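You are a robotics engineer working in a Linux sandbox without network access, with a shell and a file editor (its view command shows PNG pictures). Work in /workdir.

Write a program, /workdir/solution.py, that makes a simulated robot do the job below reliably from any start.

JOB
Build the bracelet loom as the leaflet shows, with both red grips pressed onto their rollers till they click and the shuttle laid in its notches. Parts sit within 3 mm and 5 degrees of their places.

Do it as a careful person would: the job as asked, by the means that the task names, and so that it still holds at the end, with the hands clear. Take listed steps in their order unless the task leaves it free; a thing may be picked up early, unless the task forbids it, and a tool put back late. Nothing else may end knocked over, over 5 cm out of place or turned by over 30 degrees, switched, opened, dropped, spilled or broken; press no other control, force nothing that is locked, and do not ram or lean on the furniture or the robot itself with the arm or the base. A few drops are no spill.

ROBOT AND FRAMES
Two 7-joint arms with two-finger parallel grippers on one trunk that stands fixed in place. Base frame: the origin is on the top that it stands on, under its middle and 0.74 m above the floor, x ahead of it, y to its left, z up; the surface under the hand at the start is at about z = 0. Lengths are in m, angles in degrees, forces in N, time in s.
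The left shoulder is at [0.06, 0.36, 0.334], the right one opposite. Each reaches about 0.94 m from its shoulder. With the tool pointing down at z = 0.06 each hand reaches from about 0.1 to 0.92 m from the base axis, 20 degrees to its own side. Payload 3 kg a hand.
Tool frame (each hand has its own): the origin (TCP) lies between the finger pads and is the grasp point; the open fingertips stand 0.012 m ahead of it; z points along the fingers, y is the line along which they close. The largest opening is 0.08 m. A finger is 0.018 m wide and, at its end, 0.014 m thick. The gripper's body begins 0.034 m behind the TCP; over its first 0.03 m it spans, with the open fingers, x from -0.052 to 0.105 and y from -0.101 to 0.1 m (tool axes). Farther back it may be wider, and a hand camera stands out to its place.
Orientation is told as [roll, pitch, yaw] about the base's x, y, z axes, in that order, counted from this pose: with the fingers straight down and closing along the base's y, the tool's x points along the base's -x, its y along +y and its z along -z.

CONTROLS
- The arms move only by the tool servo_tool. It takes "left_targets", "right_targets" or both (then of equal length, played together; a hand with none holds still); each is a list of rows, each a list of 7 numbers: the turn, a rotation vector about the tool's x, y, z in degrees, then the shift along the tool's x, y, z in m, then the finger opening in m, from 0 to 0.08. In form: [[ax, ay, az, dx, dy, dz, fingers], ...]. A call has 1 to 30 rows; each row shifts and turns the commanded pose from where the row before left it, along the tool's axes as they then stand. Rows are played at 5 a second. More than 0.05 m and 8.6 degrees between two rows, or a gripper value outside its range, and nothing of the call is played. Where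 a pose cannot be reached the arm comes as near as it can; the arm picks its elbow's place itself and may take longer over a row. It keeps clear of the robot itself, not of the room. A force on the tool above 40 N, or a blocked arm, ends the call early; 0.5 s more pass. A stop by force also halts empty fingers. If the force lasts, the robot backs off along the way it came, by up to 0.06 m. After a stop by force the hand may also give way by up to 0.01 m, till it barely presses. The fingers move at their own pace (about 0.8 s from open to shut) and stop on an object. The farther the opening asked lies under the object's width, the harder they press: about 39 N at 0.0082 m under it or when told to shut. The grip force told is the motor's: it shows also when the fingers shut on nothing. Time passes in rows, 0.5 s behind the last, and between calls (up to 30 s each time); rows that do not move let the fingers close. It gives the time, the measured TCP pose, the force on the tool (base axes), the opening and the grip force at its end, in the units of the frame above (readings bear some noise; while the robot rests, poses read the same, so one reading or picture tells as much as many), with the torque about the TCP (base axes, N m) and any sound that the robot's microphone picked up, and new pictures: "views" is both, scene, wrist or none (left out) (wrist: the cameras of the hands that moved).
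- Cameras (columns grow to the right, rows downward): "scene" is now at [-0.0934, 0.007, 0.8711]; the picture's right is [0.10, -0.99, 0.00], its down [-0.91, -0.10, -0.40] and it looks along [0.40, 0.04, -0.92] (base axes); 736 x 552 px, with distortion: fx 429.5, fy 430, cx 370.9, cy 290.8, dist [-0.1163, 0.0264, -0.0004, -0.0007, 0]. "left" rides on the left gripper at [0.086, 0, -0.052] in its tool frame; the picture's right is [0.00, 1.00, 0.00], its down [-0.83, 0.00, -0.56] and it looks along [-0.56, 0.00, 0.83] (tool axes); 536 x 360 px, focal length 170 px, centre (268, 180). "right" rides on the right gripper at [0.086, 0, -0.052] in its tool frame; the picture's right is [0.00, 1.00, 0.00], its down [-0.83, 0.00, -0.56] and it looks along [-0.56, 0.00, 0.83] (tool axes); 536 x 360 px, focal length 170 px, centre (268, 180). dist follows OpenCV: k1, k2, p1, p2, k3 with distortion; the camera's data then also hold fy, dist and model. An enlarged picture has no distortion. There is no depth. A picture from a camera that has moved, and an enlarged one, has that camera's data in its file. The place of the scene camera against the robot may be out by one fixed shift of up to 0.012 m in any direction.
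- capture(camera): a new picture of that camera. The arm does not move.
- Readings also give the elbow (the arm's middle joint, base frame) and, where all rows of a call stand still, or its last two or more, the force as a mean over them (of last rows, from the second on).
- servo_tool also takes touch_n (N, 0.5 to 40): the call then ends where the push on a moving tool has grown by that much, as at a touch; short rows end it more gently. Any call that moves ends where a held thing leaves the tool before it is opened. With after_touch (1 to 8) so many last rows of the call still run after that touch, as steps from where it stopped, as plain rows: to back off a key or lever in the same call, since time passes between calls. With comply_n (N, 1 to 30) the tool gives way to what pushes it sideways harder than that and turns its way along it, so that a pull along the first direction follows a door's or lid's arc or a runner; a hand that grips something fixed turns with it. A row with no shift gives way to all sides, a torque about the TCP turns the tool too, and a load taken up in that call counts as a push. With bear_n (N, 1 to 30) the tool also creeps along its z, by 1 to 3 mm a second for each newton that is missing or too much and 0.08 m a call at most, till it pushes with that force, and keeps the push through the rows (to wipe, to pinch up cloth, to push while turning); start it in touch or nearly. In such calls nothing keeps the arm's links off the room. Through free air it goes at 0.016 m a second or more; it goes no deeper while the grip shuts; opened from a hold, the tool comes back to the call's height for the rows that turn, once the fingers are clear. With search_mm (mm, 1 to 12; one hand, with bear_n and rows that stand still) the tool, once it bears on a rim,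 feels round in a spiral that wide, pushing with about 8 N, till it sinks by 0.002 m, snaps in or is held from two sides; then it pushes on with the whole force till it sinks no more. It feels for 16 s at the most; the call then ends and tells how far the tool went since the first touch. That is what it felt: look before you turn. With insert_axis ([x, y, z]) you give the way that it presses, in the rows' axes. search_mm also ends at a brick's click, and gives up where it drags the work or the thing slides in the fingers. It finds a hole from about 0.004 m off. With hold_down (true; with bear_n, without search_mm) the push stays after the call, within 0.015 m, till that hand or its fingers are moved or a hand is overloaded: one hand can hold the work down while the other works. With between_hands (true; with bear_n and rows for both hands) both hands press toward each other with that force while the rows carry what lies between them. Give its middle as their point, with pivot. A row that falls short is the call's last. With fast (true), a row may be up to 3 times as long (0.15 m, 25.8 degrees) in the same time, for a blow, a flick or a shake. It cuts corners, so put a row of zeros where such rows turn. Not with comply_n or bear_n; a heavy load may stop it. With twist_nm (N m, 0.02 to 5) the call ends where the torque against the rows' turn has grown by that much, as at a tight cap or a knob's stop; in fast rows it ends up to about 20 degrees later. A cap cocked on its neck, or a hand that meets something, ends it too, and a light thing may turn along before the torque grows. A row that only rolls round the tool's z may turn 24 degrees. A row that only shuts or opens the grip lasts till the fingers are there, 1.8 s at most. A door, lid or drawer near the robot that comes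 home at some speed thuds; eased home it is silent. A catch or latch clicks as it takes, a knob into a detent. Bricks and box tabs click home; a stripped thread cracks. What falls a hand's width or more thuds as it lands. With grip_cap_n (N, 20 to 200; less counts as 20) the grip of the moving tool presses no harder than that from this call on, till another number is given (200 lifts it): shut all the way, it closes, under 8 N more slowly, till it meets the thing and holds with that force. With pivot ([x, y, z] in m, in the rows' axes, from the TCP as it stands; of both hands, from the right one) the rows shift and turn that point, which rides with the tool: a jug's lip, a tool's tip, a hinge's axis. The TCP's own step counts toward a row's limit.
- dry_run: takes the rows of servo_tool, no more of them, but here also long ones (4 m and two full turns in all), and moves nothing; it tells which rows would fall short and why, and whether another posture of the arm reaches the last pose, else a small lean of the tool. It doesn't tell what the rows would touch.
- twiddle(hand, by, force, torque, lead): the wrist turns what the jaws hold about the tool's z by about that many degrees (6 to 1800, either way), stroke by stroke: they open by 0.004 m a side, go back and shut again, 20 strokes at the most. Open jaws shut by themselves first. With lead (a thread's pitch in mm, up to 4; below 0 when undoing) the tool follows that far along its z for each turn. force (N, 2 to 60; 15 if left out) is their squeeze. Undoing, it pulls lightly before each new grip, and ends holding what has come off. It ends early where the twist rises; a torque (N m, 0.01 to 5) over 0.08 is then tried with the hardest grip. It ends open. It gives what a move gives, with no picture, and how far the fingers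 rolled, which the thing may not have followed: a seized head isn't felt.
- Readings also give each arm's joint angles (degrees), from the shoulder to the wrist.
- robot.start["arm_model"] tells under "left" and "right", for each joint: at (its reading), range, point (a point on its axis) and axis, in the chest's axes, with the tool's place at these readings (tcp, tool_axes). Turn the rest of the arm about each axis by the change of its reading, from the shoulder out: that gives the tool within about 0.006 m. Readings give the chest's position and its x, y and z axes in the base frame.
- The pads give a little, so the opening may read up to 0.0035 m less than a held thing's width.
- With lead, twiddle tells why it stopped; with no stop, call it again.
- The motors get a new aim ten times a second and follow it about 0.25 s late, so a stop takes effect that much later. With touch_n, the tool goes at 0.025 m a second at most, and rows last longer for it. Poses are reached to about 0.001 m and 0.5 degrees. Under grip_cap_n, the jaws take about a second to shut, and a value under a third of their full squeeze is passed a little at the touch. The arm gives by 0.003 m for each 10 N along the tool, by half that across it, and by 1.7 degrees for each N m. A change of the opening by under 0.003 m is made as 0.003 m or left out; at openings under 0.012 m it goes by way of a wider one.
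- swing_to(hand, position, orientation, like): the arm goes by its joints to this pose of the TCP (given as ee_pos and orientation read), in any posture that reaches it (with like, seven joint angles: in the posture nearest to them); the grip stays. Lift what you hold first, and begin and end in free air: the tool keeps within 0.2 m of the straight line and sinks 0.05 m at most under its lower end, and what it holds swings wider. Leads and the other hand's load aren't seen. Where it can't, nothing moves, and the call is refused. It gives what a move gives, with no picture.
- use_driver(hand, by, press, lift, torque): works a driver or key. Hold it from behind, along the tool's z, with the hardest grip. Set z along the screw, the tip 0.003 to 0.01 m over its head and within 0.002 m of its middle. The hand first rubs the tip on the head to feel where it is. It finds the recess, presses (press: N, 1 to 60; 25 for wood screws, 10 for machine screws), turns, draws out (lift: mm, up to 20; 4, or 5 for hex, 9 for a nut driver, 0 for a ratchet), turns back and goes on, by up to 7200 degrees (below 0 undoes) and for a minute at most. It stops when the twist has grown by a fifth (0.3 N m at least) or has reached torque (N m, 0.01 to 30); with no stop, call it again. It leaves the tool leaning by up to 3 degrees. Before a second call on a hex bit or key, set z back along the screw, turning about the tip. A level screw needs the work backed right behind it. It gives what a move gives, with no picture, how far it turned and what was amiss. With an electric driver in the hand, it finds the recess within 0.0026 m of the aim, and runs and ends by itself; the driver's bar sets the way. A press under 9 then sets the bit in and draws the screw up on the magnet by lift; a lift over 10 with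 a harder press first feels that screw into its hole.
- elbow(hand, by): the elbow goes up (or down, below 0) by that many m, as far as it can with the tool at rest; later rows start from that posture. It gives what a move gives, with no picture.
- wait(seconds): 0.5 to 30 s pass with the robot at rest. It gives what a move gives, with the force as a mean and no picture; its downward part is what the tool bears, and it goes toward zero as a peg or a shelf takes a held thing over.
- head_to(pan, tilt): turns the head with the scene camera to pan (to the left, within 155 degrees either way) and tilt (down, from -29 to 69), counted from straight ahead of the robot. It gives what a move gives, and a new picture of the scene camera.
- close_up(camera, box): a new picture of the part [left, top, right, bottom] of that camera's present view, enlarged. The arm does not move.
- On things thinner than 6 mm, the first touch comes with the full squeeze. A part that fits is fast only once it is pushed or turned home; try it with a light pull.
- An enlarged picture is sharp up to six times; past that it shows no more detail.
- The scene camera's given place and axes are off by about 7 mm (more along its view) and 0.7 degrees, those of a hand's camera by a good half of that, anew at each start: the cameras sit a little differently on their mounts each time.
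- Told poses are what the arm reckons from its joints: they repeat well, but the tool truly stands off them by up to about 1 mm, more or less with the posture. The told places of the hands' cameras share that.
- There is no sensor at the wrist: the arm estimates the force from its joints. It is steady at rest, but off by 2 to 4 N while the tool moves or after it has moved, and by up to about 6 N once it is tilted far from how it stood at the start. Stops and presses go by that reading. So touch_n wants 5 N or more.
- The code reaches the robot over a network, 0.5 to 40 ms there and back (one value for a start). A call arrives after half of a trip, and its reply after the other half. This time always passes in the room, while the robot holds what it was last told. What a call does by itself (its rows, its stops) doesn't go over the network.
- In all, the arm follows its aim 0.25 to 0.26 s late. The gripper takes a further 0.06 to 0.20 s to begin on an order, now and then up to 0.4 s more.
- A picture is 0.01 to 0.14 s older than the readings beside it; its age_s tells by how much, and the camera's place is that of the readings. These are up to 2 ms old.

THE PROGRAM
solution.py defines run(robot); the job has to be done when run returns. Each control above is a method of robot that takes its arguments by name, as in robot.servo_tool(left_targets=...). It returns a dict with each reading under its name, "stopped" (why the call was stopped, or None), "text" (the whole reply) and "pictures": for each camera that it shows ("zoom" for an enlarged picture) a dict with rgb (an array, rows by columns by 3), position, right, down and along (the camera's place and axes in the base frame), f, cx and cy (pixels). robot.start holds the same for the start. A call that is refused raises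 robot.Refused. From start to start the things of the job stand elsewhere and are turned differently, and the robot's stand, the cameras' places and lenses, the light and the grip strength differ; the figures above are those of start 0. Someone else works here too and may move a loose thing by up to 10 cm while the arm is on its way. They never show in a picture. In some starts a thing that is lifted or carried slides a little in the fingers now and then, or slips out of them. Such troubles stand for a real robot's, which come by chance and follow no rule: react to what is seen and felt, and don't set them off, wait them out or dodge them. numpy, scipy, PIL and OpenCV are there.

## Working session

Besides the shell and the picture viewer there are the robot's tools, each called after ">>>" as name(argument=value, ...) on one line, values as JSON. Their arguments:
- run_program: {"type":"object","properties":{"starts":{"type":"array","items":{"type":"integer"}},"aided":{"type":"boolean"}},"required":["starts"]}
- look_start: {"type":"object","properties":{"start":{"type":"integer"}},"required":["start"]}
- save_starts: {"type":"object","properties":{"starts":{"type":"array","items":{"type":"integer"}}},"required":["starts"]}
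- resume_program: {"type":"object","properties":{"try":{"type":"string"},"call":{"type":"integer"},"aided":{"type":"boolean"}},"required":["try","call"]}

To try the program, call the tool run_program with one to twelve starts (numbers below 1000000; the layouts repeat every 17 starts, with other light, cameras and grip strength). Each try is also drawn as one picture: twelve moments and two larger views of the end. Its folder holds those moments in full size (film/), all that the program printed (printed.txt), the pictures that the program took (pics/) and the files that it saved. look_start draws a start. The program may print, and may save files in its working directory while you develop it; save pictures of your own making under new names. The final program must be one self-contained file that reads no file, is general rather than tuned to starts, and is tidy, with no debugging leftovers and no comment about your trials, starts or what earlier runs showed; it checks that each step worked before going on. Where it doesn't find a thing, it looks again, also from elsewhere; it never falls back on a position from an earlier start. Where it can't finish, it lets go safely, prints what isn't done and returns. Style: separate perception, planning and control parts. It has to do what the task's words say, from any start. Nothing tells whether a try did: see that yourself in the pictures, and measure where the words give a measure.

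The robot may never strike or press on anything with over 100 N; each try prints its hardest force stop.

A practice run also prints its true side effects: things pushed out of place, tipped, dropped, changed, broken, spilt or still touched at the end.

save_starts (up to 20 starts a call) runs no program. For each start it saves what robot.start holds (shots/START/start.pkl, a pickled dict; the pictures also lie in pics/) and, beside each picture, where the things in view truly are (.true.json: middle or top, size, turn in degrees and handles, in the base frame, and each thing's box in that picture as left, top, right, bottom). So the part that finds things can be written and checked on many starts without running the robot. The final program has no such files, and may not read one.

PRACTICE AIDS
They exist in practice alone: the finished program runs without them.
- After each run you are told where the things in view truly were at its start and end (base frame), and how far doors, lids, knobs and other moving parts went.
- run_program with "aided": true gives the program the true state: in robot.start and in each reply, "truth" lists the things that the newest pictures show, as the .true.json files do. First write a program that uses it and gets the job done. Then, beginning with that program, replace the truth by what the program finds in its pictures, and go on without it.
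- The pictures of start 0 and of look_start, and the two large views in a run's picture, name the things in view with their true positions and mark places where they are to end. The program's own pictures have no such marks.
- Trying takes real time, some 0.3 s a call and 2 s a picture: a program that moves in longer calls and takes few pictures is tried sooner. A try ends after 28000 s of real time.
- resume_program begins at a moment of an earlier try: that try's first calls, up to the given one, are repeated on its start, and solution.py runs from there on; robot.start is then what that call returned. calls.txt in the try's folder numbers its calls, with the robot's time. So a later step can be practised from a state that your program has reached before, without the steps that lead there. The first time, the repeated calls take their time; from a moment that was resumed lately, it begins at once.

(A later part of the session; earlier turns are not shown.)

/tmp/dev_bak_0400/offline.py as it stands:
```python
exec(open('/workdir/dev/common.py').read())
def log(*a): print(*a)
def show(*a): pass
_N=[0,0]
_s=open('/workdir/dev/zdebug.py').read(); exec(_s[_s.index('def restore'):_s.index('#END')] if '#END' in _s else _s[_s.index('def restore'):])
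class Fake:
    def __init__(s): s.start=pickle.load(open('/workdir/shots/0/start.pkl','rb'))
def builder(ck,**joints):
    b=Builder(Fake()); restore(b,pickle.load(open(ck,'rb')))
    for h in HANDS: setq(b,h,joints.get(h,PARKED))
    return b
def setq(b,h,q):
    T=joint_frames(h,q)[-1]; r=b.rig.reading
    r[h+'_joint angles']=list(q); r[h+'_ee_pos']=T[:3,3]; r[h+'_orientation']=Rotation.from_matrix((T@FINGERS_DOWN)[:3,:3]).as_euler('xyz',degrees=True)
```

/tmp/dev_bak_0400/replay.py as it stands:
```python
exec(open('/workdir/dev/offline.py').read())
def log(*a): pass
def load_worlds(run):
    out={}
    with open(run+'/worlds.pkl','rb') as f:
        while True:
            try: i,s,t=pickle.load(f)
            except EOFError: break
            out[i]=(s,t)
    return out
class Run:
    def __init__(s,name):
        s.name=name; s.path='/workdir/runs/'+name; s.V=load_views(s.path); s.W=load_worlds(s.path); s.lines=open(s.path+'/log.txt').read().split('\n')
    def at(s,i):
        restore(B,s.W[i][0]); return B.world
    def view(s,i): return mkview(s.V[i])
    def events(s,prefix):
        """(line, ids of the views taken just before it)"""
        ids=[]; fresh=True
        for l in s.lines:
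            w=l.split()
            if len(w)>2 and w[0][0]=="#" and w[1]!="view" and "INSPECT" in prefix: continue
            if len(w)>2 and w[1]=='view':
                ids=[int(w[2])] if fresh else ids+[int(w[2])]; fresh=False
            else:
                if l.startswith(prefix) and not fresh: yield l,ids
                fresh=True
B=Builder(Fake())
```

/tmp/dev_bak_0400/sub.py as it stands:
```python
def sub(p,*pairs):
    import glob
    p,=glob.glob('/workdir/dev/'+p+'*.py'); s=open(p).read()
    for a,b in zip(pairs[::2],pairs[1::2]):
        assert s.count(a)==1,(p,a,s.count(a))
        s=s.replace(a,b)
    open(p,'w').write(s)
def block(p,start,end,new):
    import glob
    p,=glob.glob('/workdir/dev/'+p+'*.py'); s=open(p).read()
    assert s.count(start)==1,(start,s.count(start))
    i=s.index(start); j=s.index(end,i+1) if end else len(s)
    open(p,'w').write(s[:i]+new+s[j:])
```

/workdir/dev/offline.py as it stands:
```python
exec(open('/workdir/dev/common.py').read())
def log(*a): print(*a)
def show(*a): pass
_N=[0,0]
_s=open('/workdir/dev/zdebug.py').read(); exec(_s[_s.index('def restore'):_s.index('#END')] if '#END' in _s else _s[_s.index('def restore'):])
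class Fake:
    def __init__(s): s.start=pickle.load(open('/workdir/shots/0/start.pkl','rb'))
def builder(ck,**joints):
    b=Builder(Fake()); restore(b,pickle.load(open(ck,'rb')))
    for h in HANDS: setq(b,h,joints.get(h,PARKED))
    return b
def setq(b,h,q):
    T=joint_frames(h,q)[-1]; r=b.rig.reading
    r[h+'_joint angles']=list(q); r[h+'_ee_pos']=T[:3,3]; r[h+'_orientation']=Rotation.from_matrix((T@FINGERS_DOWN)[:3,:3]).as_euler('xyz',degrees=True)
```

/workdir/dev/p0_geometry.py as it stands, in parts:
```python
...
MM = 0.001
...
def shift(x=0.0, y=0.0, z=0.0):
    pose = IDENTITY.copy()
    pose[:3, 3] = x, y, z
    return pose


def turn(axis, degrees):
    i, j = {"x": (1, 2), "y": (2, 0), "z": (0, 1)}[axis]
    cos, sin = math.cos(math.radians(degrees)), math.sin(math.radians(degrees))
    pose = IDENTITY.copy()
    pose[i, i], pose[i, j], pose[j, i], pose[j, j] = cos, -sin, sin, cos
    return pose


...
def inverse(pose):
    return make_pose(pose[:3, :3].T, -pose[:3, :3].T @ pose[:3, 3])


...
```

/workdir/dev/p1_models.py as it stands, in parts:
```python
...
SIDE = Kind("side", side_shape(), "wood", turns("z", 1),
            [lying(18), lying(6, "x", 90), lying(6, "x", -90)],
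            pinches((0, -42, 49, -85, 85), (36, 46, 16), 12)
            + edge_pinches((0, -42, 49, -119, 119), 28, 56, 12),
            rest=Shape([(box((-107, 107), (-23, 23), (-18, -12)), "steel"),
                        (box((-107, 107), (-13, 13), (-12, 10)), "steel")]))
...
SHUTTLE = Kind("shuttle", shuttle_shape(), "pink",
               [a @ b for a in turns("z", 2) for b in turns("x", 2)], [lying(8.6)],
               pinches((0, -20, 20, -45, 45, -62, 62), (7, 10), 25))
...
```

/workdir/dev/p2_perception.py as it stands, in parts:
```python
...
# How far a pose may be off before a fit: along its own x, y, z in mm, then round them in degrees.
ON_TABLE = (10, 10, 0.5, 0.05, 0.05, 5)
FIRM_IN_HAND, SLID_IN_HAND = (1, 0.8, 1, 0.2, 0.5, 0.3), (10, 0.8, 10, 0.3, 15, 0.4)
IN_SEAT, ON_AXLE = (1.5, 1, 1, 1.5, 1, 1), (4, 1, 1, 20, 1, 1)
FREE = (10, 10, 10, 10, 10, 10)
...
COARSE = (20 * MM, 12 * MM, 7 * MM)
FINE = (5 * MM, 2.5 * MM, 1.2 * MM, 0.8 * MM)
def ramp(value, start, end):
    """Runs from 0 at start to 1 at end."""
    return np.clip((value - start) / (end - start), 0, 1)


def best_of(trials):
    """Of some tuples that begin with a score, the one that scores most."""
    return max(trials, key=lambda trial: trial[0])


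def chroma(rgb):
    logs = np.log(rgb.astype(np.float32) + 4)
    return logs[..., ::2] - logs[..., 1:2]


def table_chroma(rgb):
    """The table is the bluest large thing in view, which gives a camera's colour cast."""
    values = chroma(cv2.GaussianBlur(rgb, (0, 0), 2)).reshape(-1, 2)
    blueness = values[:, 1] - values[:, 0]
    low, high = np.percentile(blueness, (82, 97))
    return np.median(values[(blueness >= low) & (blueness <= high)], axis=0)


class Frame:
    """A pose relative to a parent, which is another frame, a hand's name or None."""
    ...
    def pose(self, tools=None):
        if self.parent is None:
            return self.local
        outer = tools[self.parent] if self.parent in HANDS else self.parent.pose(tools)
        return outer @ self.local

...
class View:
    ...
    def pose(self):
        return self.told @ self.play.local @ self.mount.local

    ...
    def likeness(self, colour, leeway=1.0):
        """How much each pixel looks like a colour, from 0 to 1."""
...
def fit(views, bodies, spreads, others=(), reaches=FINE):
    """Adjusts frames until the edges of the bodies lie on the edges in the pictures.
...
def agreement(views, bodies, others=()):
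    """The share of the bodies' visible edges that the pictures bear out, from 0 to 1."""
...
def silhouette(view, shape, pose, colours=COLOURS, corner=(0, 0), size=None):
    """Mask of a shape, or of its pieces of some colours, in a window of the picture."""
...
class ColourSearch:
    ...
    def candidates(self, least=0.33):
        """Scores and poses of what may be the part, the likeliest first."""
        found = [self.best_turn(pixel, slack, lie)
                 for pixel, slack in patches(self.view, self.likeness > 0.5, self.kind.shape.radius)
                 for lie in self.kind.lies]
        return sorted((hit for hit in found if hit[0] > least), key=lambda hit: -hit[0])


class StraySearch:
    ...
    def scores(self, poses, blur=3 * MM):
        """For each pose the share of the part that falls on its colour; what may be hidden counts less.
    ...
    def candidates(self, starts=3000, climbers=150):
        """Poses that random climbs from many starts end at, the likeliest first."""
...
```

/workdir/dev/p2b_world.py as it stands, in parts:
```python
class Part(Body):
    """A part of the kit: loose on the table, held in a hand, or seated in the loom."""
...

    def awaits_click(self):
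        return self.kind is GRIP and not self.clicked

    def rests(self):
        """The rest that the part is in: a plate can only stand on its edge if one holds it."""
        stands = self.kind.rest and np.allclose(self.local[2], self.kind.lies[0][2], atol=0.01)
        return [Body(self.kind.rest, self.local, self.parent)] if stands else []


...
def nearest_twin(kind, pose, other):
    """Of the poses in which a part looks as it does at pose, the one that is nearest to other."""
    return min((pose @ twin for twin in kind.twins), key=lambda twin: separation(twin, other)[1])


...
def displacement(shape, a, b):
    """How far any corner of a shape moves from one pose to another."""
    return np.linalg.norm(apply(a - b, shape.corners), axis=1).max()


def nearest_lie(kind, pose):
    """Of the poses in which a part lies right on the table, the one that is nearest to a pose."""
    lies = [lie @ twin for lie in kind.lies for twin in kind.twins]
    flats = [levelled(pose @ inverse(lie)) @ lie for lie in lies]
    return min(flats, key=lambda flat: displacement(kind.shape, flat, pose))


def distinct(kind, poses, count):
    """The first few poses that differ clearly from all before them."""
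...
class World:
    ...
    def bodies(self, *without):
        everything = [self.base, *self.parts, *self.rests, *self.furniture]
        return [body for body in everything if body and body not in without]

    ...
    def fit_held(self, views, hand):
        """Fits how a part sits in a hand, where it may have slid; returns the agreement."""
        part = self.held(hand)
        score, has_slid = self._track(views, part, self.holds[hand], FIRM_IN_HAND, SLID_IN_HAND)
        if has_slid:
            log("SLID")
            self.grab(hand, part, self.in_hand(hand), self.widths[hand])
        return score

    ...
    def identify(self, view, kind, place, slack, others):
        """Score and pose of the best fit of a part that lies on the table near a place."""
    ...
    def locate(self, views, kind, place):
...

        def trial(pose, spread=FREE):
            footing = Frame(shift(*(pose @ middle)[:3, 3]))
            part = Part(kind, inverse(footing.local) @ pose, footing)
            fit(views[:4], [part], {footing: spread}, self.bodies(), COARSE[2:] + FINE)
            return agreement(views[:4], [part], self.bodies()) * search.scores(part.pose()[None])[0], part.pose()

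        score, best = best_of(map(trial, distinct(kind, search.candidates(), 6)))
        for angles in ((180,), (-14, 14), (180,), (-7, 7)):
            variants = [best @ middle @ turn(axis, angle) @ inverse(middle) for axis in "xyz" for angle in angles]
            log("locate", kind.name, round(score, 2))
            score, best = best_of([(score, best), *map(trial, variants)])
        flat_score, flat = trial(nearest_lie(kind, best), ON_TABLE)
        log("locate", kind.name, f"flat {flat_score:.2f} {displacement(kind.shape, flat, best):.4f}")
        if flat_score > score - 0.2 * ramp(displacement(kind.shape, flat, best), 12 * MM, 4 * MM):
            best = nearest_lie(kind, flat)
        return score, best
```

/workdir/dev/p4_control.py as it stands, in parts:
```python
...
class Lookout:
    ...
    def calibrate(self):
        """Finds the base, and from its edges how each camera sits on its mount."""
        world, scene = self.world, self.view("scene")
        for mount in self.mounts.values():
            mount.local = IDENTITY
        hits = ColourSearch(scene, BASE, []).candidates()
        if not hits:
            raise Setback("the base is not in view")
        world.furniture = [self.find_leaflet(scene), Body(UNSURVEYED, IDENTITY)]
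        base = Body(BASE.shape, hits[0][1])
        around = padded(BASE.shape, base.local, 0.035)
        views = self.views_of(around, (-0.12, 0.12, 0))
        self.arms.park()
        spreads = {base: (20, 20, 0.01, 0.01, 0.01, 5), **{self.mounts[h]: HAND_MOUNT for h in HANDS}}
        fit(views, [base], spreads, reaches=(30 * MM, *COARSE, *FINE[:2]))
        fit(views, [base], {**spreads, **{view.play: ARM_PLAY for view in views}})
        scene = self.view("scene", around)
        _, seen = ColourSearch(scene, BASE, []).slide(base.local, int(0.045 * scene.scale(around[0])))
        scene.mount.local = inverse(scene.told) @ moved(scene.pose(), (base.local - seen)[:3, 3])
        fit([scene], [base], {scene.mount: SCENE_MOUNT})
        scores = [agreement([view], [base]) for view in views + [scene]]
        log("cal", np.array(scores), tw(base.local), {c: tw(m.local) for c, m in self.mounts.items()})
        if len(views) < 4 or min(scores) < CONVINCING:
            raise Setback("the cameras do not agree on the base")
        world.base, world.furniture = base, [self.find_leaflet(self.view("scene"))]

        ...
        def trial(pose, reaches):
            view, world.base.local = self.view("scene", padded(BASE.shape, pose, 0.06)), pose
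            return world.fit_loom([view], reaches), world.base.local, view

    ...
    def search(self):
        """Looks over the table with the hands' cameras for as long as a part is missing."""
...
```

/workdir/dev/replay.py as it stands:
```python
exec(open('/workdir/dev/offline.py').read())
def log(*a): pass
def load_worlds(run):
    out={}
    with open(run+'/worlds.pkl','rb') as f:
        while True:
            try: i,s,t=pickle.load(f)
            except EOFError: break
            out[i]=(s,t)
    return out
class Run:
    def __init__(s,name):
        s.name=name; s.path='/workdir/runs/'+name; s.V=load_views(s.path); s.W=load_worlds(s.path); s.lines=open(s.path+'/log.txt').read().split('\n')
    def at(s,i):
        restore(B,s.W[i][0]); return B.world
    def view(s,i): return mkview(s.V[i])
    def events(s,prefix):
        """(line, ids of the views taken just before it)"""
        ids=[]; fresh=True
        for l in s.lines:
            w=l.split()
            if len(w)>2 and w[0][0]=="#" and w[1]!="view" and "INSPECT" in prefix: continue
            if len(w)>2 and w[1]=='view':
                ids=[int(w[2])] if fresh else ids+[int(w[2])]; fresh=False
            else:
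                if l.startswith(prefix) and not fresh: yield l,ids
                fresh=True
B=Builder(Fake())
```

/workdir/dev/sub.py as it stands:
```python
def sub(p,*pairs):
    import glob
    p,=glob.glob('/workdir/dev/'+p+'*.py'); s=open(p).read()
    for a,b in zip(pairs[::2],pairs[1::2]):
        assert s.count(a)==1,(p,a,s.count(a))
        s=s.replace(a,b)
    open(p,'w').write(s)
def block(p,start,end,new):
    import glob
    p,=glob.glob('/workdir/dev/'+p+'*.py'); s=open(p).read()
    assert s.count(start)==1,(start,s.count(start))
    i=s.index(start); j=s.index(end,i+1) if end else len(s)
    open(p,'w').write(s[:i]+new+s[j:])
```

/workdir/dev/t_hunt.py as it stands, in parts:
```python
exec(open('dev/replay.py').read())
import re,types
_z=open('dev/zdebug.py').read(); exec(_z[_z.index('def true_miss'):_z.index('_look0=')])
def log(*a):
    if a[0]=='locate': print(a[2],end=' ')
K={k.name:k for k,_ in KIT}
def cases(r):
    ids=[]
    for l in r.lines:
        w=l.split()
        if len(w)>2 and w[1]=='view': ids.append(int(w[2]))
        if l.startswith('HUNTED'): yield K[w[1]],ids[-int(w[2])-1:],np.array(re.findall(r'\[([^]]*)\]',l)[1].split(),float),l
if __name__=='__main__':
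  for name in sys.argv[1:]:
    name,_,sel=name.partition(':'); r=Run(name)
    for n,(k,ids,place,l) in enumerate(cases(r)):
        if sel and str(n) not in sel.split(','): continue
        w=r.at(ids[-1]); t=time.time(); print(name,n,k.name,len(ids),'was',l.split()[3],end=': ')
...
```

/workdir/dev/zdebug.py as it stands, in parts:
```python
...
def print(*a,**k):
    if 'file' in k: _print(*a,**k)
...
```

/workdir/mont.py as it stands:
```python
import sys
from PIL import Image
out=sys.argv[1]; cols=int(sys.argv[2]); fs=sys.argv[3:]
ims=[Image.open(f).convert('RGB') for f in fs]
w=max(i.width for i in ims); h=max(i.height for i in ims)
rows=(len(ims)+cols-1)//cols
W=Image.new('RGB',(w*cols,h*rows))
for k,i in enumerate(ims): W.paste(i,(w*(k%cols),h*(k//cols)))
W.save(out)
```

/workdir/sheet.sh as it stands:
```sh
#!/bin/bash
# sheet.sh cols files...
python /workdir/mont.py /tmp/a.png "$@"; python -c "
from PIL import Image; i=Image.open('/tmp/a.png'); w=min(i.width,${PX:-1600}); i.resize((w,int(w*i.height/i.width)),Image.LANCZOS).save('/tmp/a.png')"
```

View /tmp/a.png

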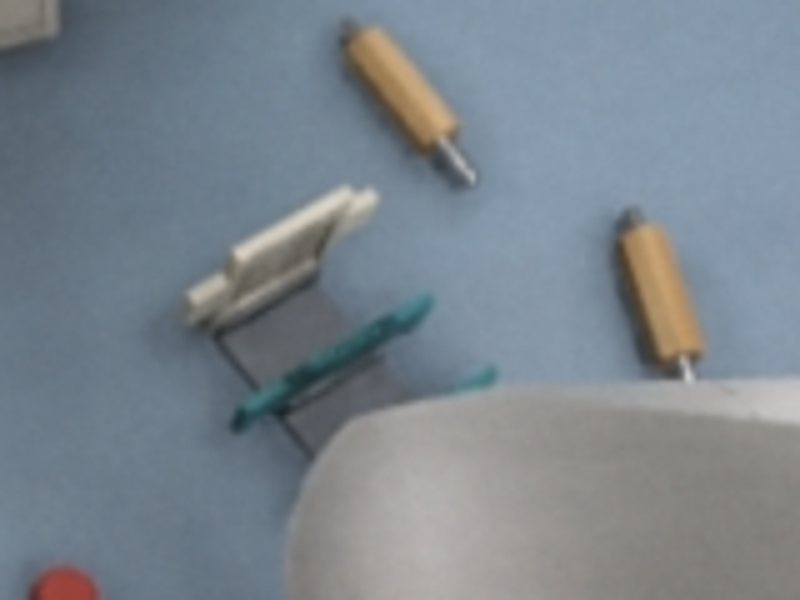

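```bash
cd /workdir; cp -r dev old/dev_028; cat > /tmp/e1.py <<'E'
exec(open('dev/sub.py').read())
sub('p2_','IN_SEAT, ON_AXLE =','ROLLED_IN_HAND = (10, 4, 10, 15, 15, 0.4)\nIN_SEAT, ON_AXLE =')
sub('p2b','''IN_SEAT

    def awaits''','''IN_SEAT
        self.slip = ROLLED_IN_HAND if kind is SHUTTLE else SLID_IN_HAND

    def awaits''',
'FIRM_IN_HAND, SLID_IN_HAND)','FIRM_IN_HAND, part.slip)',
'self.kind.lies[0][2], atol=0.01)','self.kind.lies[0][2], atol=3 * MM)')
block('p2b','        def trial(pose, spread=FREE):',None,'''        def trial(pose, spread=FREE):
            footing, others = Frame(shift(*(pose @ middle)[:3, 3])), self.bodies() + Part(kind, pose).rests()
            part = Part(kind, inverse(footing.local) @ pose, footing)
            fit(views[:4], [part], {footing: spread}, others, COARSE[2:] + FINE)
            return agreement(views[:4], [part], others) * search.scores(part.pose()[None])[0], part.pose()

        score, best = best_of(map(trial, distinct(kind, search.candidates(), 6)))
        for angles in ((180,), (-14, 14), (180,), (-7, 7)):
            variants = [best @ middle @ turn(axis, angle) @ inverse(middle) for axis in "xyz" for angle in angles]
            log("locate", kind.name, round(score, 2))
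            score, best = best_of([(score, best), *map(trial, variants)])
        _, usual = self.identify(views[0], kind, (best @ middle)[:3, 3], 0.02, self.bodies(*self.rests))
        flat_score, flat = best_of(trial(pose, ON_TABLE) for pose in (usual, nearest_lie(kind, best)))
        change = displacement(kind.shape, nearest_twin(kind, flat, best), best)
        log("locate", kind.name, f"free {score:.2f} flat {flat_score:.2f} {change:.4f}")
        if flat_score > score - 0.2 * ramp(change, 5 * MM, 2 * MM):
            return max(score, flat_score), nearest_lie(kind, flat)
        return score, best
''')
E
python /tmp/e1.py; (python dev/t_hunt.py 028_start12 028_start9 028_start10 > /tmp/h1.txt 2>&1 &  python dev/t_hunt.py 028_start15:0,1,4,5,6,8 028_start4 028_start11 > /tmp/h2.txt 2>&1; wait); cat /tmp/h1.txt /tmp/h2.txt | sed -E 's/ +/ /g; s/028_start//'
```

```text
12 0 comb 3 was 0.66: 0.67 0.67 0.67 0.67 free 0.67 flat 0.64 0.1272 -> 0.67 TRUEMISS [ 0.4 0.5 -4.9] z0.022 tilt0 my tilt 170 3s
12 1 side 5 was 0.7: 0.66 0.7 0.7 0.7 free 0.70 flat 0.67 0.0013 -> 0.7 TRUEMISS [ 0.7 -0.4 -6. ] z0.034 tilt0 my tilt 0 8s
12 2 grip 5 was 0.75: 0.57 0.73 0.75 0.75 free 0.75 flat 0.75 0.0005 -> 0.75 TRUEMISS [-0.3 -0.5 0.5] z0.011 tilt180 my tilt 90 6s
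12 3 roller 5 was 0.78: 0.77 0.77 0.78 0.78 free 0.78 flat 0.46 0.0302 -> 0.78 TRUEMISS [0.7 0.5 0.4] z0.025 tilt73 my tilt 164 6s
12 4 roller 5 was 0.72: 0.72 0.72 0.72 0.72 free 0.72 flat 0.73 0.0016 -> 0.73 TRUEMISS [ 0.6 0.4 -0. ] z0.013 tilt90 my tilt 0 5s
12 5 grip 5 was 0.66: 0.63 0.64 0.66 0.66 free 0.66 flat 0.67 0.0013 -> 0.67 TRUEMISS [ 0. -1.2 -0.4] z0.016 tilt90 my tilt 60 6s
12 6 roller 5 was 0.77: 0.76 0.76 0.77 0.77 free 0.77 flat 0.77 0.0011 -> 0.77 TRUEMISS [ 0.8 0.7 -0. ] z0.013 tilt90 my tilt 0 5s
12 7 roller 5 was 0.72: 0.71 0.71 0.72 0.72 free 0.72 flat 0.68 0.0046 -> 0.72 TRUEMISS [ 0.3 1. -0.7] z0.013 tilt90 my tilt 30 6s
9 0 side 5 was 0.44: 0.44 0.44 0.44 0.44 free 0.44 flat 0.45 0.0005 -> 0.45 TRUEMISS [ 0.3 0. -0. ] z0.006 tilt90 my tilt 90 10s
9 1 side 5 was 0.47: 0.23 0.23 0.4 0.4 free 0.44 flat 0.48 0.0137 -> 0.48 TRUEMISS [ 0. -0.2 -0. ] z0.006 tilt90 my tilt 90 10s
10 0 side 5 was 0.75: 0.74 0.74 0.74 0.74 free 0.74 flat 0.75 0.0006 -> 0.75 TRUEMISS [0.7 0.2 0. ] z0.04 tilt0 my tilt 0 8s
10 1 comb 5 was 0.67: 0.67 0.67 0.67 0.67 free 0.67 flat 0.05 0.0526 -> 0.67 TRUEMISS [0.4 0.2 0.1] z0.074 tilt0 my tilt 0 8s
10 2 heddle 3 was 0.16: 0.12 0.15 0.15 0.15 free 0.15 flat 0.07 0.0477 -> 0.15 TRUEMISS [ -179. -1010.7 -25.5] z0.004 tilt90 my tilt 29 4s
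10 3 heddle 5 was 0.81: 0.8 0.8 0.81 0.81 free 0.81 flat 0.84 0.0005 -> 0.84 TRUEMISS [-0.2 -0.4 -0. ] z0.004 tilt90 my tilt 90 5s
10 4 shuttle 3 was 0.78: 0.78 0.78 0.78 0.78 free 0.78 flat 0.32 0.0122 -> 0.78 TRUEMISS [-0.1 -0.5 0.4] z0.01 tilt45 my tilt 135 4s
10 5 shuttle 3 was 0.75: 0.75 0.75 0.75 0.75 free 0.77 flat 0.71 0.0015 -> 0.77 TRUEMISS [ 0.2 -1.1 0.4] z0.009 tilt0 my tilt 0 4s
10 6 shuttle 5 was 0.83: 0.83 0.83 0.83 0.83 free 0.83 flat 0.43 0.0147 -> 0.83 TRUEMISS [ 0.3 -0.2 -0.8] z0.01 tilt45 my tilt 47 7s
10 7 shuttle 5 was 0.83: 0.83 0.83 0.83 0.83 free 0.83 flat 0.38 0.0143 -> 0.83 TRUEMISS [ 0.6 0.3 -1.6] z0.01 tilt45 my tilt 48 7s
10 8 shuttle 5 was 0.84: 0.85 0.85 0.85 0.85 free 0.85 flat 0.34 0.0127 -> 0.85 TRUEMISS [-0.6 -0.9 -0.6] z0.01 tilt45 my tilt 47 7s
15 0 roller 5 was 0.77: 0.75 0.75 0.76 0.76 free 0.76 flat 0.72 0.0027 -> 0.76 TRUEMISS [1.8 1. 0. ] z0.013 tilt90 my tilt 135 5s
15 1 comb 5 was 0.73: 0.34 0.66 0.72 0.73 free 0.73 flat 0.72 0.0027 -> 0.73 TRUEMISS [0.5 0.5 6. ] z0.009 tilt90 my tilt 90 6s
15 4 heddle 5 was 0.8: 0.79 0.79 0.79 0.79 free 0.79 flat 0.81 0.0003 -> 0.81 TRUEMISS [0. 0.5 0. ] z0.042 tilt0 my tilt 0 6s
15 5 comb 5 was 0.78: 0.78 0.78 0.78 0.78 free 0.78 flat 0.75 0.0033 -> 0.78 TRUEMISS [0.6 0.1 6. ] z0.009 tilt90 my tilt 90 6s
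15 6 comb 3 was 0.57: 0.2 0.2 0.2 0.2 free 0.20 flat 0.57 0.0375 -> 0.57 TRUEMISS [0.6 1.1 6. ] z0.009 tilt90 my tilt 90 4s
15 8 heddle 3 was 0.79: 0.79 0.79 0.8 0.8 free 0.80 flat 0.85 0.0010 -> 0.85 TRUEMISS [0.1 0.7 0. ] z0.042 tilt0 my tilt 0 4s
4 0 side 5 was 0.67: 0.67 0.67 0.67 0.67 free 0.67 flat 0.66 0.0008 -> 0.67 TRUEMISS [-0.6 -0.4 -6. ] z0.034 tilt0 my tilt 0 10s
4 1 roller 5 was 0.81: 0.81 0.81 0.81 0.81 free 0.81 flat 0.81 0.0019 -> 0.81 TRUEMISS [-0.8 1. 0. ] z0.013 tilt90 my tilt 135 6s
4 2 comb 5 was 0.82: 0.82 0.82 0.82 0.82 free 0.82 flat 0.44 0.0235 -> 0.82 TRUEMISS [-0.3 0.3 0.5] z0.014 tilt113 my tilt 115 6s
4 3 comb 3 was 0.82: 0.82 0.82 0.82 0.82 free 0.82 flat 0.82 0.0001 -> 0.82 TRUEMISS [-0. 0.2 -0. ] z0.003 tilt90 my tilt 90 4s
4 4 heddle 3 was 0.11: 0.07 0.1 0.11 0.11 free 0.11 flat 0.08 0.1474 -> 0.11 TRUEMISS [-265.4 -852.6 27.4] z0.076 tilt58 my tilt 59 4s
4 5 heddle 5 was 0.87: 0.87 0.87 0.87 0.87 free 0.87 flat 0.15 0.1083 -> 0.87 TRUEMISS [-0. -0.3 0.7] z0.076 tilt58 my tilt 58 7s
4 6 shuttle 5 was 0.72: 0.74 0.74 0.75 0.75 free 0.75 flat 0.76 0.0020 -> 0.76 TRUEMISS [-0.7 0.3 0.4] z0.009 tilt0 my tilt 0 7s
11 0 side 5 was 0.67: 0.38 0.59 0.59 0.66 free 0.66 flat 0.52 0.0300 -> 0.66 TRUEMISS [-0.1 0.3 -0.1] z0.021 tilt117 my tilt 116 9s
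11 1 side 5 was 0.67: 0.67 0.67 0.67 0.67 free 0.67 flat 0.67 0.0049 -> 0.67 TRUEMISS [-0.3 0.5 3. ] z0.009 tilt95 my tilt 90 8s
11 2 roller 5 was 0.81: 0.8 0.8 0.81 0.81 free 0.81 flat 0.81 0.0010 -> 0.81 TRUEMISS [ 0.4 -0.5 0. ] z0.013 tilt90 my tilt 135 5s
11 3 heddle 3 was 0.15: 0.15 0.15 0.15 0.15 free 0.15 flat 0.04 0.0329 -> 0.15 TRUEMISS [-160.8 586.1 -25.8] z0.022 tilt76 my tilt 24 4s
11 4 heddle 5 was 0.94: 0.94 0.94 0.94 0.94 free 0.94 flat 0.40 0.0362 -> 0.94 TRUEMISS [-0.4 -0.4 0.6] z0.022 tilt76 my tilt 76 6s
```

```bash
cd /workdir; cat > /tmp/e1.py <<'E'
exec(open('dev/sub.py').read())
sub('p2_','ON_TABLE = (10, 10, 0.5, 0.05, 0.05, 5)','ON_TABLE, RIGHT_ON_TABLE = (10, 10, 0.5, 0.05, 0.05, 5), (20, 20, 0.01, 0.01, 0.01, 5)')
sub('p4','{base: (20, 20, 0.01, 0.01, 0.01, 5),','{base: RIGHT_ON_TABLE,')
block('p2b','        score, best = best_of(map(trial, distinct',None,'''        guesses = distinct(kind, search.candidates(), 6)
        _, usual = self.identify(views[0], kind, (guesses[0] @ middle)[:3, 3], 0.03, self.bodies(*self.rests))
        score, best = best_of(map(trial, [usual, *guesses]))
        for angles in ((180,), (-14, 14), (180,), (-7, 7)):
            variants = [best @ middle @ turn(axis, angle) @ inverse(middle) for axis in "xyz" for angle in angles]
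            score, best = best_of([(score, best), *map(trial, variants)])
        flat_score, flat = best_of(trial(pose, RIGHT_ON_TABLE) for pose in (usual, nearest_lie(kind, best)))
        change = displacement(kind.shape, nearest_twin(kind, flat, best), best)
        log("locate", kind.name, f"free {score:.2f} flat {flat_score:.2f} {change:.4f}")
        if flat_score > score - 0.05 - 0.2 * ramp(change, 6 * MM, 3 * MM):
            return max(score, flat_score), nearest_lie(kind, flat)
        return score, best
''')
E
python /tmp/e1.py; (python dev/t_hunt.py 028_start12 028_start9 028_start10:0,3,5 > /tmp/h1.txt 2>&1 &  python dev/t_hunt.py 028_start15:0,1,4,5,6,8 028_start4:0,1,3,6 028_start11:1,2 > /tmp/h2.txt 2>&1; wait); cat /tmp/h1.txt /tmp/h2.txt | sed -E 's/ +/ /g; s/028_start//'; grep -B12 -m1 "HUNTED side" runs/028_start9/log.txt | grep view
```

```text
12 0 comb 3 was 0.66: free 0.67 flat 0.65 0.1272 -> 0.67 TRUEMISS [0.3 0.1 0. ] z0.022 tilt0 my tilt 0 4s
12 1 side 5 was 0.7: free 0.70 flat 0.41 0.0071 -> 0.7 TRUEMISS [ 0.9 -0.3 0.7] z0.034 tilt0 my tilt 1 10s
12 2 grip 5 was 0.75: free 0.73 flat 0.74 0.0006 -> 0.74 TRUEMISS [-0.3 -0.5 0.5] z0.011 tilt180 my tilt 90 6s
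12 3 roller 5 was 0.78: free 0.78 flat 0.45 0.0308 -> 0.78 TRUEMISS [0.7 0.5 0.4] z0.025 tilt73 my tilt 164 6s
12 4 roller 5 was 0.72: free 0.72 flat 0.73 0.0016 -> 0.73 TRUEMISS [ 0.6 0.4 -0. ] z0.013 tilt90 my tilt 0 6s
12 5 grip 5 was 0.66: free 0.66 flat 0.64 0.0024 -> 0.66 TRUEMISS [ 0.6 -0.9 -0.4] z0.016 tilt90 my tilt 0 7s
12 6 roller 5 was 0.77: free 0.77 flat 0.77 0.0021 -> 0.77 TRUEMISS [ 0.9 0.8 -0. ] z0.013 tilt90 my tilt 0 6s
12 7 roller 5 was 0.72: free 0.72 flat 0.68 0.0046 -> 0.72 TRUEMISS [ 0.5 1. -0. ] z0.013 tilt90 my tilt 0 6s
9 0 side 5 was 0.44: free 0.44 flat 0.45 0.0006 -> 0.45 TRUEMISS [ 0.3 0. -0. ] z0.006 tilt90 my tilt 90 11s
9 1 side 5 was 0.47: free 0.48 flat 0.48 0.0007 -> 0.48 TRUEMISS [ 0. -0.2 -0. ] z0.006 tilt90 my tilt 90 11s
10 0 side 5 was 0.75: free 0.74 flat 0.73 0.0016 -> 0.74 TRUEMISS [0.5 0.2 0. ] z0.04 tilt0 my tilt 0 10s
10 3 heddle 5 was 0.81: free 0.81 flat 0.95 0.0013 -> 0.95 TRUEMISS [-0.2 -0.4 -0. ] z0.004 tilt90 my tilt 90 6s
10 5 shuttle 3 was 0.75: free 0.77 flat 0.76 0.0020 -> 0.77 TRUEMISS [ 0.3 -0.9 0.4] z0.009 tilt0 my tilt 0 5s
15 0 roller 5 was 0.77: free 0.76 flat 0.73 0.0031 -> 0.76 TRUEMISS [1.8 0.9 0. ] z0.013 tilt90 my tilt 135 6s
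15 1 comb 5 was 0.73: free 0.74 flat 0.47 0.0070 -> 0.74 TRUEMISS [ 0.3 0.4 -0. ] z0.009 tilt90 my tilt 88 6s
15 4 heddle 5 was 0.8: free 0.79 flat 0.80 0.0005 -> 0.8 TRUEMISS [0. 0.5 0. ] z0.042 tilt0 my tilt 0 6s
15 5 comb 5 was 0.78: free 0.78 flat 0.62 0.0055 -> 0.78 TRUEMISS [0.4 0.1 0.8] z0.009 tilt90 my tilt 89 6s
15 6 comb 3 was 0.57: free 0.58 flat 0.28 0.0088 -> 0.58 TRUEMISS [0.7 0.7 0.3] z0.009 tilt90 my tilt 95 4s
15 8 heddle 3 was 0.79: free 0.85 flat 0.83 0.0009 -> 0.85 TRUEMISS [0.2 0.7 0. ] z0.042 tilt0 my tilt 0 4s
4 0 side 5 was 0.67: free 0.67 flat 0.43 0.0073 -> 0.67 TRUEMISS [-0.5 -0.3 0.2] z0.034 tilt0 my tilt 0 10s
4 1 roller 5 was 0.81: free 0.81 flat 0.81 0.0019 -> 0.81 TRUEMISS [-0.8 1. 0. ] z0.013 tilt90 my tilt 135 7s
4 3 comb 3 was 0.82: free 0.82 flat 0.84 0.0002 -> 0.84 TRUEMISS [ 0. 0.2 -0. ] z0.003 tilt90 my tilt 90 5s
4 6 shuttle 5 was 0.72: free 0.75 flat 0.76 0.0024 -> 0.76 TRUEMISS [-0.8 0.3 0.4] z0.009 tilt0 my tilt 0 8s
11 1 side 5 was 0.67: free 0.67 flat 0.67 0.0076 -> 0.67 TRUEMISS [-0.6 0.4 3. ] z0.009 tilt95 my tilt 90 9s
11 2 roller 5 was 0.81: free 0.81 flat 0.82 0.0012 -> 0.82 TRUEMISS [ 0.4 -0.5 0. ] z0.013 tilt90 my tilt 135 6s
  #98 view 48 right
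  #101 view 49 right
  #104 view 50 scene
```

```bash
cd /workdir; PX=1400 ./sheet.sh 2 runs/028_start9/o04[6-9].jpg
```

```text
(no output)
```

View /tmp/a.png

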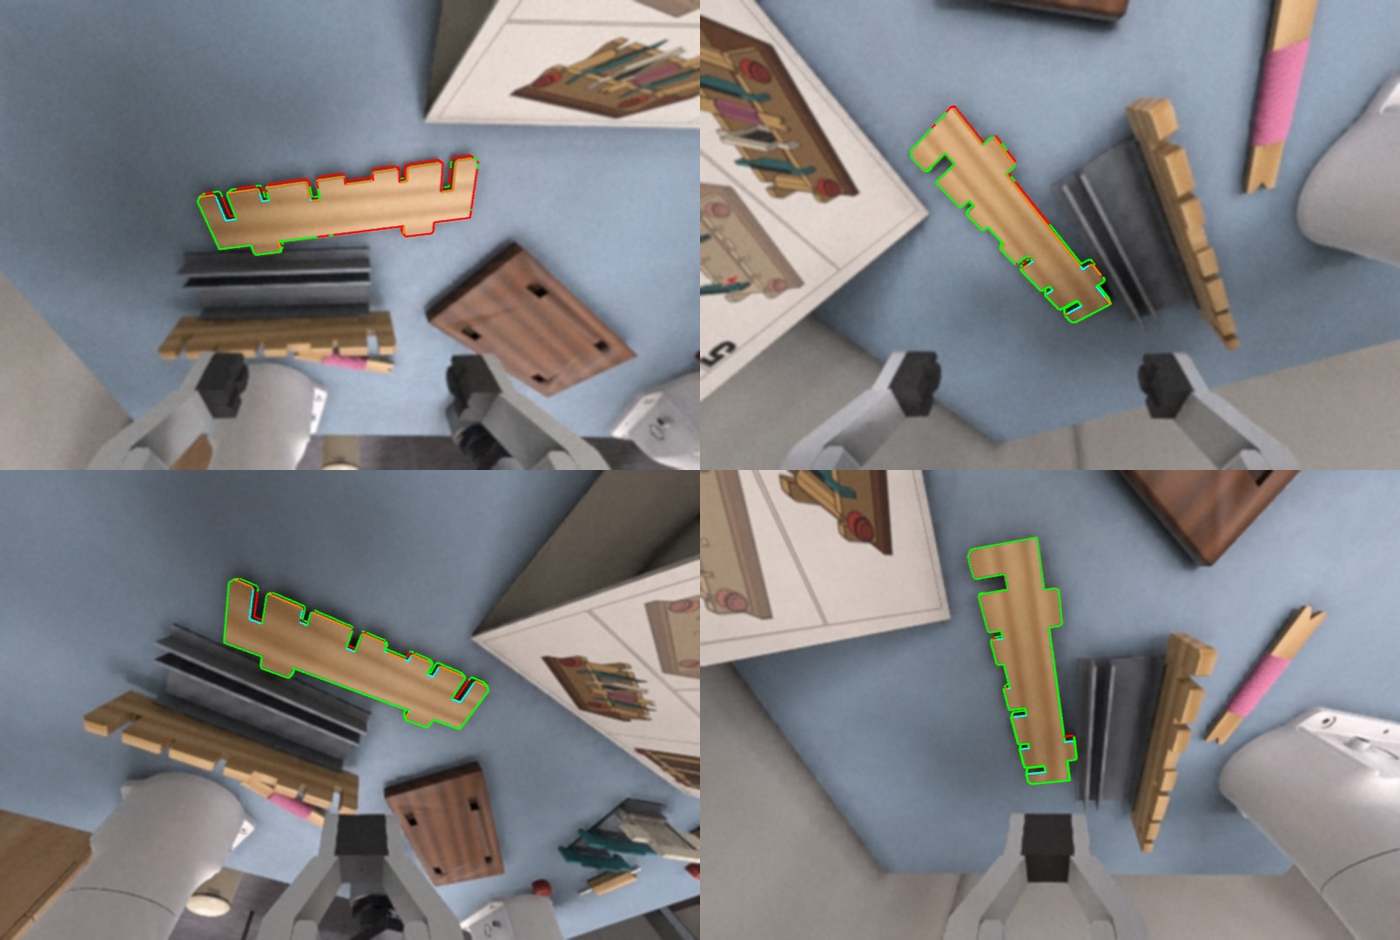

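```bash
cd /workdir; sed -n 41,52p dev/p2_perception.py; sed -n 118,164p dev/p2_perception.py; sed -n 227,262p dev/p2_perception.py; cat > /tmp/t24.py <<'E'
exec(open('dev/replay.py').read())
r=Run('028_start9'); w=r.at(60)
print(B.eyes.casts)
p=[p for p in w.parts if p.kind is SIDE and abs(p.local[2,2])<.5 and p.parent is None]
for i in range(46,70):
    w=r.at(i); p=[p for p in w.parts if p.kind is SIDE and abs(p.local[2,2])<.5 and p.parent is None]
    if p: break
p=p[0]
for i in (46,47,48,49):
    v=r.view(i); m=cv2.erode(silhouette(v,SIDE.shape,p.local),None,iterations=3)>0
    c=v.chroma[m]; print(i,np.percentile(c,[5,50,95],axis=0).T.round(2).tolist(),v.image[m].mean(0).round(),v.likeness('wood')[m].mean(), table_chroma(v.image.astype('u1')))
E
python /tmp/t24.py
```

```text
def chroma(rgb):
    logs = np.log(rgb.astype(np.float32) + 4)
    return logs[..., ::2] - logs[..., 1:2]


def table_chroma(rgb):
    """The table is the bluest large thing in view, which gives a camera's colour cast."""
    values = chroma(cv2.GaussianBlur(rgb, (0, 0), 2)).reshape(-1, 2)
    blueness = values[:, 1] - values[:, 0]
    low, high = np.percentile(blueness, (82, 97))
    return np.median(values[(blueness >= low) & (blueness <= high)], axis=0)

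class View:
    """A picture without distortion, with its camera and the robot's state at that moment."""

    def __init__(self, picture, camera, mount, cast, state):
        rgb = picture["rgb"]
        self.focal = picture["f"]
        self.centre = np.array([picture["cx"], picture["cy"]]) - 0.5
        if picture.get("dist") is not None:
            pinhole = np.diag([self.focal, self.focal, 1.0])
            pinhole[:2, 2] = self.centre
            lens = pinhole.copy()
            lens[1, 1] = picture["fy"]
            rgb = cv2.undistort(rgb, lens, np.asarray(picture["dist"], float), None, pinhole)
        self.image = cv2.GaussianBlur(rgb.astype(np.float32), (0, 0), 0.8)
        self.size = np.array(rgb.shape[1::-1])
        self.told = told_pose(picture, camera, state)
        self.mount, self.play, self.state = mount, Correction(), state
        self._chroma, self._misses = chroma(self.image) - cast, {}
        self.shade_leeway = 1.25 + 4 * ramp(self.image.mean(axis=-1), 75, 15) ** 2
        self.covered = self._robot_mask()

    def pose(self):
        return self.told @ self.play.local @ self.mount.local

    def project(self, points):
        seen = apply(inverse(self.pose()), points)
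        return seen[..., :2] / np.maximum(seen[..., 2:], 1e-3) * self.focal + self.centre

    def scale(self, place):
        """Pixels to the metre at a place."""
        return self.focal / np.linalg.norm(place - self.pose()[:3, 3])

    def on_plane(self, pixels, height):
        """Where the rays through pixels meet a level plane."""
        camera, flat = self.pose(), (np.asarray(pixels) - self.centre) / self.focal
        rays = np.concatenate([flat, np.ones_like(flat[..., :1])], axis=-1) @ camera[:3, :3].T
        return camera[:3, 3] + rays * (height - camera[2, 3]) / np.minimum(rays[..., 2:], -1e-6)

    def likeness(self, colour, leeway=1.0):
        """How much each pixel looks like a colour, from 0 to 1."""
        if colour not in self._misses:
            start, end, width = (np.float32(value) for value in COLOURS[colour])
            stroke, offset = end - start, self._chroma - start
            share = np.clip(offset @ stroke / (stroke @ stroke), 0, 1)
            self._misses[colour] = np.linalg.norm(offset - share[..., None] * stroke, axis=-1) / width
        return ramp(self._misses[colour] / leeway, 1, 0.5).astype(np.float32)

    def scan(self, reach, off_colour=0.1):
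        """Scores, along the normal of each edge point, how much the picture looks like that edge.

        Sheen can hide a part's colour, so an edge of another colour still counts as off_colour.
        """
        view, pose = self.view, self.body.pose(self.view.state.tools)
        self.world = apply(pose, self.points)
        self.seen = apply(inverse(view.pose()), self.world)
        self.scale = view.focal / np.maximum(self.seen[:, 2], 0.01)
        self.pixels = view.project(self.world)
        along = unit(view.project(apply(pose, self.points + MM * self.directions)) - self.pixels)
        outward = view.project(apply(pose, self.points + MM * self.across)) - self.pixels
        self.normals = unit(outward - along * dot(outward, along)[:, None])
        self.reach = np.clip(reach * self.scale, 2, 50)
        count = int(self.reach.max() / self.STEP) + 8
        self.offsets = np.arange(-count, count + 1) * self.STEP
        grid = np.float32(self.pixels[:, None] + self.offsets[:, None] * self.normals[:, None])

        def sample(image):
            return cv2.remap(image, grid, None, cv2.INTER_LINEAR, borderMode=cv2.BORDER_REPLICATE)

        profile = sample(view.image)
        self.slope = np.linalg.norm(gaussian_filter1d(profile, 1.2, axis=1, order=1), axis=-1)
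        contrast = self.slope / (gaussian_filter1d(profile.mean(axis=-1), 4, axis=1) + 40)
        likeness = np.zeros(grid.shape[:2], np.float32)
        for colour in np.unique(self.colours):
            rows = self.colours == colour
            likeness[rows] = sample(view.likeness(colour, view.shade_leeway))[rows]
        likeness = off_colour + (1 - off_colour) * gaussian_filter1d(likeness, 1.5, axis=1)
        inside, outside = np.roll(likeness, 5, axis=1), np.roll(likeness, -5, axis=1)
        plausible = inside * np.where(self.rim[:, None], 1 - 0.5 * outside, 0.5 * outside)
        peaks = (self.slope >= np.roll(self.slope, 1, 1)) & (self.slope > np.roll(self.slope, -1, 1))
        peaks &= np.abs(self.offsets) <= self.reach[:, None]
        self.scores = peaks * plausible * contrast ** 2 / (contrast ** 2 + 0.025 ** 2)

{'scene': array([-0.016,  0.074], dtype=float32), 'right': array([-0.092,  0.105], dtype=float32), 'left': array([0.021, 0.014], dtype=float32)}Traceback (most recent call last):
  File "/tmp/t24.py", line 11, in <module>
    c=v.chroma[m]; print(i,np.percentile(c,[5,50,95],axis=0).T.round(2).tolist(),v.image[m].mean(0).round(),v.likeness('wood')[m].mean(), table_chroma(v.image.astype('u1')))
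      ^^^^^^^^
AttributeError: 'View' object has no attribute 'chroma'
```

```bash
cd /workdir; sed -i 's/v.chroma/v._chroma/' /tmp/t24.py; python /tmp/t24.py; cat > /tmp/t25.py <<'E'
exec(open('dev/replay.py').read())
import glob
for path in sorted(glob.glob('runs/02[568]_start*')):
    r=Run(path[5:]); out=path[5:]
    for cam in ('left','right','scene'):
        ids=[i for i in sorted(r.V) if r.V[i][-4]==cam][:3] if len(r.V[1])>=5 else []
        vs=[r.view(i) for i in ids]; cs=[table_chroma(v.image.astype('u1')) for v in vs]
        out+=f' {cam[0]} {((np.median(cs,axis=0)-r.V[ids[0]][-2])*100).round().astype(int)} sd{np.std(cs,axis=0).max()*100:.0f}'
    print(out)
E
python /tmp/t25.py; PX=1100 ./sheet.sh 2 runs/028_start9/pics/000_left.png runs/028_start9/pics/000_right.png
```

```text
{'scene': array([-0.016,  0.074], dtype=float32), 'right': array([-0.092,  0.105], dtype=float32), 'left': array([0.021, 0.014], dtype=float32)}
46 [[0.16, 0.2, 0.27], [-0.42, -0.3, -0.24]] [197. 157. 116.] 0.26489756 [-0.102  0.105]
47 [[0.19, 0.22, 0.27], [-0.44, -0.37, -0.32]] [184. 144. 100.] 0.45718014 [-0.103  0.109]
48 [[0.31, 0.34, 0.4], [-0.52, -0.44, -0.39]] [160. 124.  87.] 1.0 [-0.094  0.104]
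49 [[0.32, 0.35, 0.41], [-0.53, -0.48, -0.44]] [162. 124.  84.] 0.99931157 [-0.094  0.105]
025_start0 l [0 0] sd0 r [0 0] sd0 s [0 0] sd0
025_start10 l [0 0] sd1 r [-1  1] sd0 s [0 0] sd0
025_start12 l [0 0] sd0 r [0 0] sd0 s [0 0] sd0
025_start13 l [1 0] sd1 r [0 0] sd0 s [0 0] sd0
025_start14 l [1 0] sd1 r [0 0] sd0 s [0 0] sd0
025_start4 l [1 0] sd0 r [0 0] sd0 s [0 0] sd0
025_start6 l [0 0] sd0 r [-1  0] sd0 s [ 1 -1] sd0
025_start8 l [0 0] sd0 r [-1  0] sd0 s [0 0] sd0
025_start9 l [-12   9] sd1 r [0 0] sd0 s [0 0] sd0
026_start1 l [0 0] sd1 r [0 0] sd0 s [1 0] sd0
026_start11 l [1 0] sd1 r [0 0] sd0 s [0 0] sd0
026_start15 l [0 0] sd0 r [0 0] sd0 s [0 0] sd0
026_start16 l [0 0] sd0 r [0 0] sd0 s [1 0] sd0
026_start2 l [0 0] sd1 r [0 0] sd0 s [ 0 -1] sd0
026_start3 l [0 0] sd0 r [-1  0] sd0 s [1 0] sd0
026_start5 l [1 0] sd0 r [0 0] sd0 s [0 0] sd0
026_start7 l [1 0] sd0 r [0 0] sd0 s [0 0] sd0
028_start10 l [0 0] sd1 r [-1  1] sd0 s [0 0] sd0
028_start11 l [1 0] sd1 r [0 0] sd0 s [0 0] sd0
028_start12 l [0 0] sd0 r [0 0] sd0 s [0 0] sd0
028_start15 l [0 0] sd0 r [0 0] sd0 s [0 0] sd0
028_start4 l [1 0] sd0 r [0 0] sd0 s [0 0] sd0
028_start9 l [-12   9] sd1 r [0 0] sd0 s [0 0] sd0
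```

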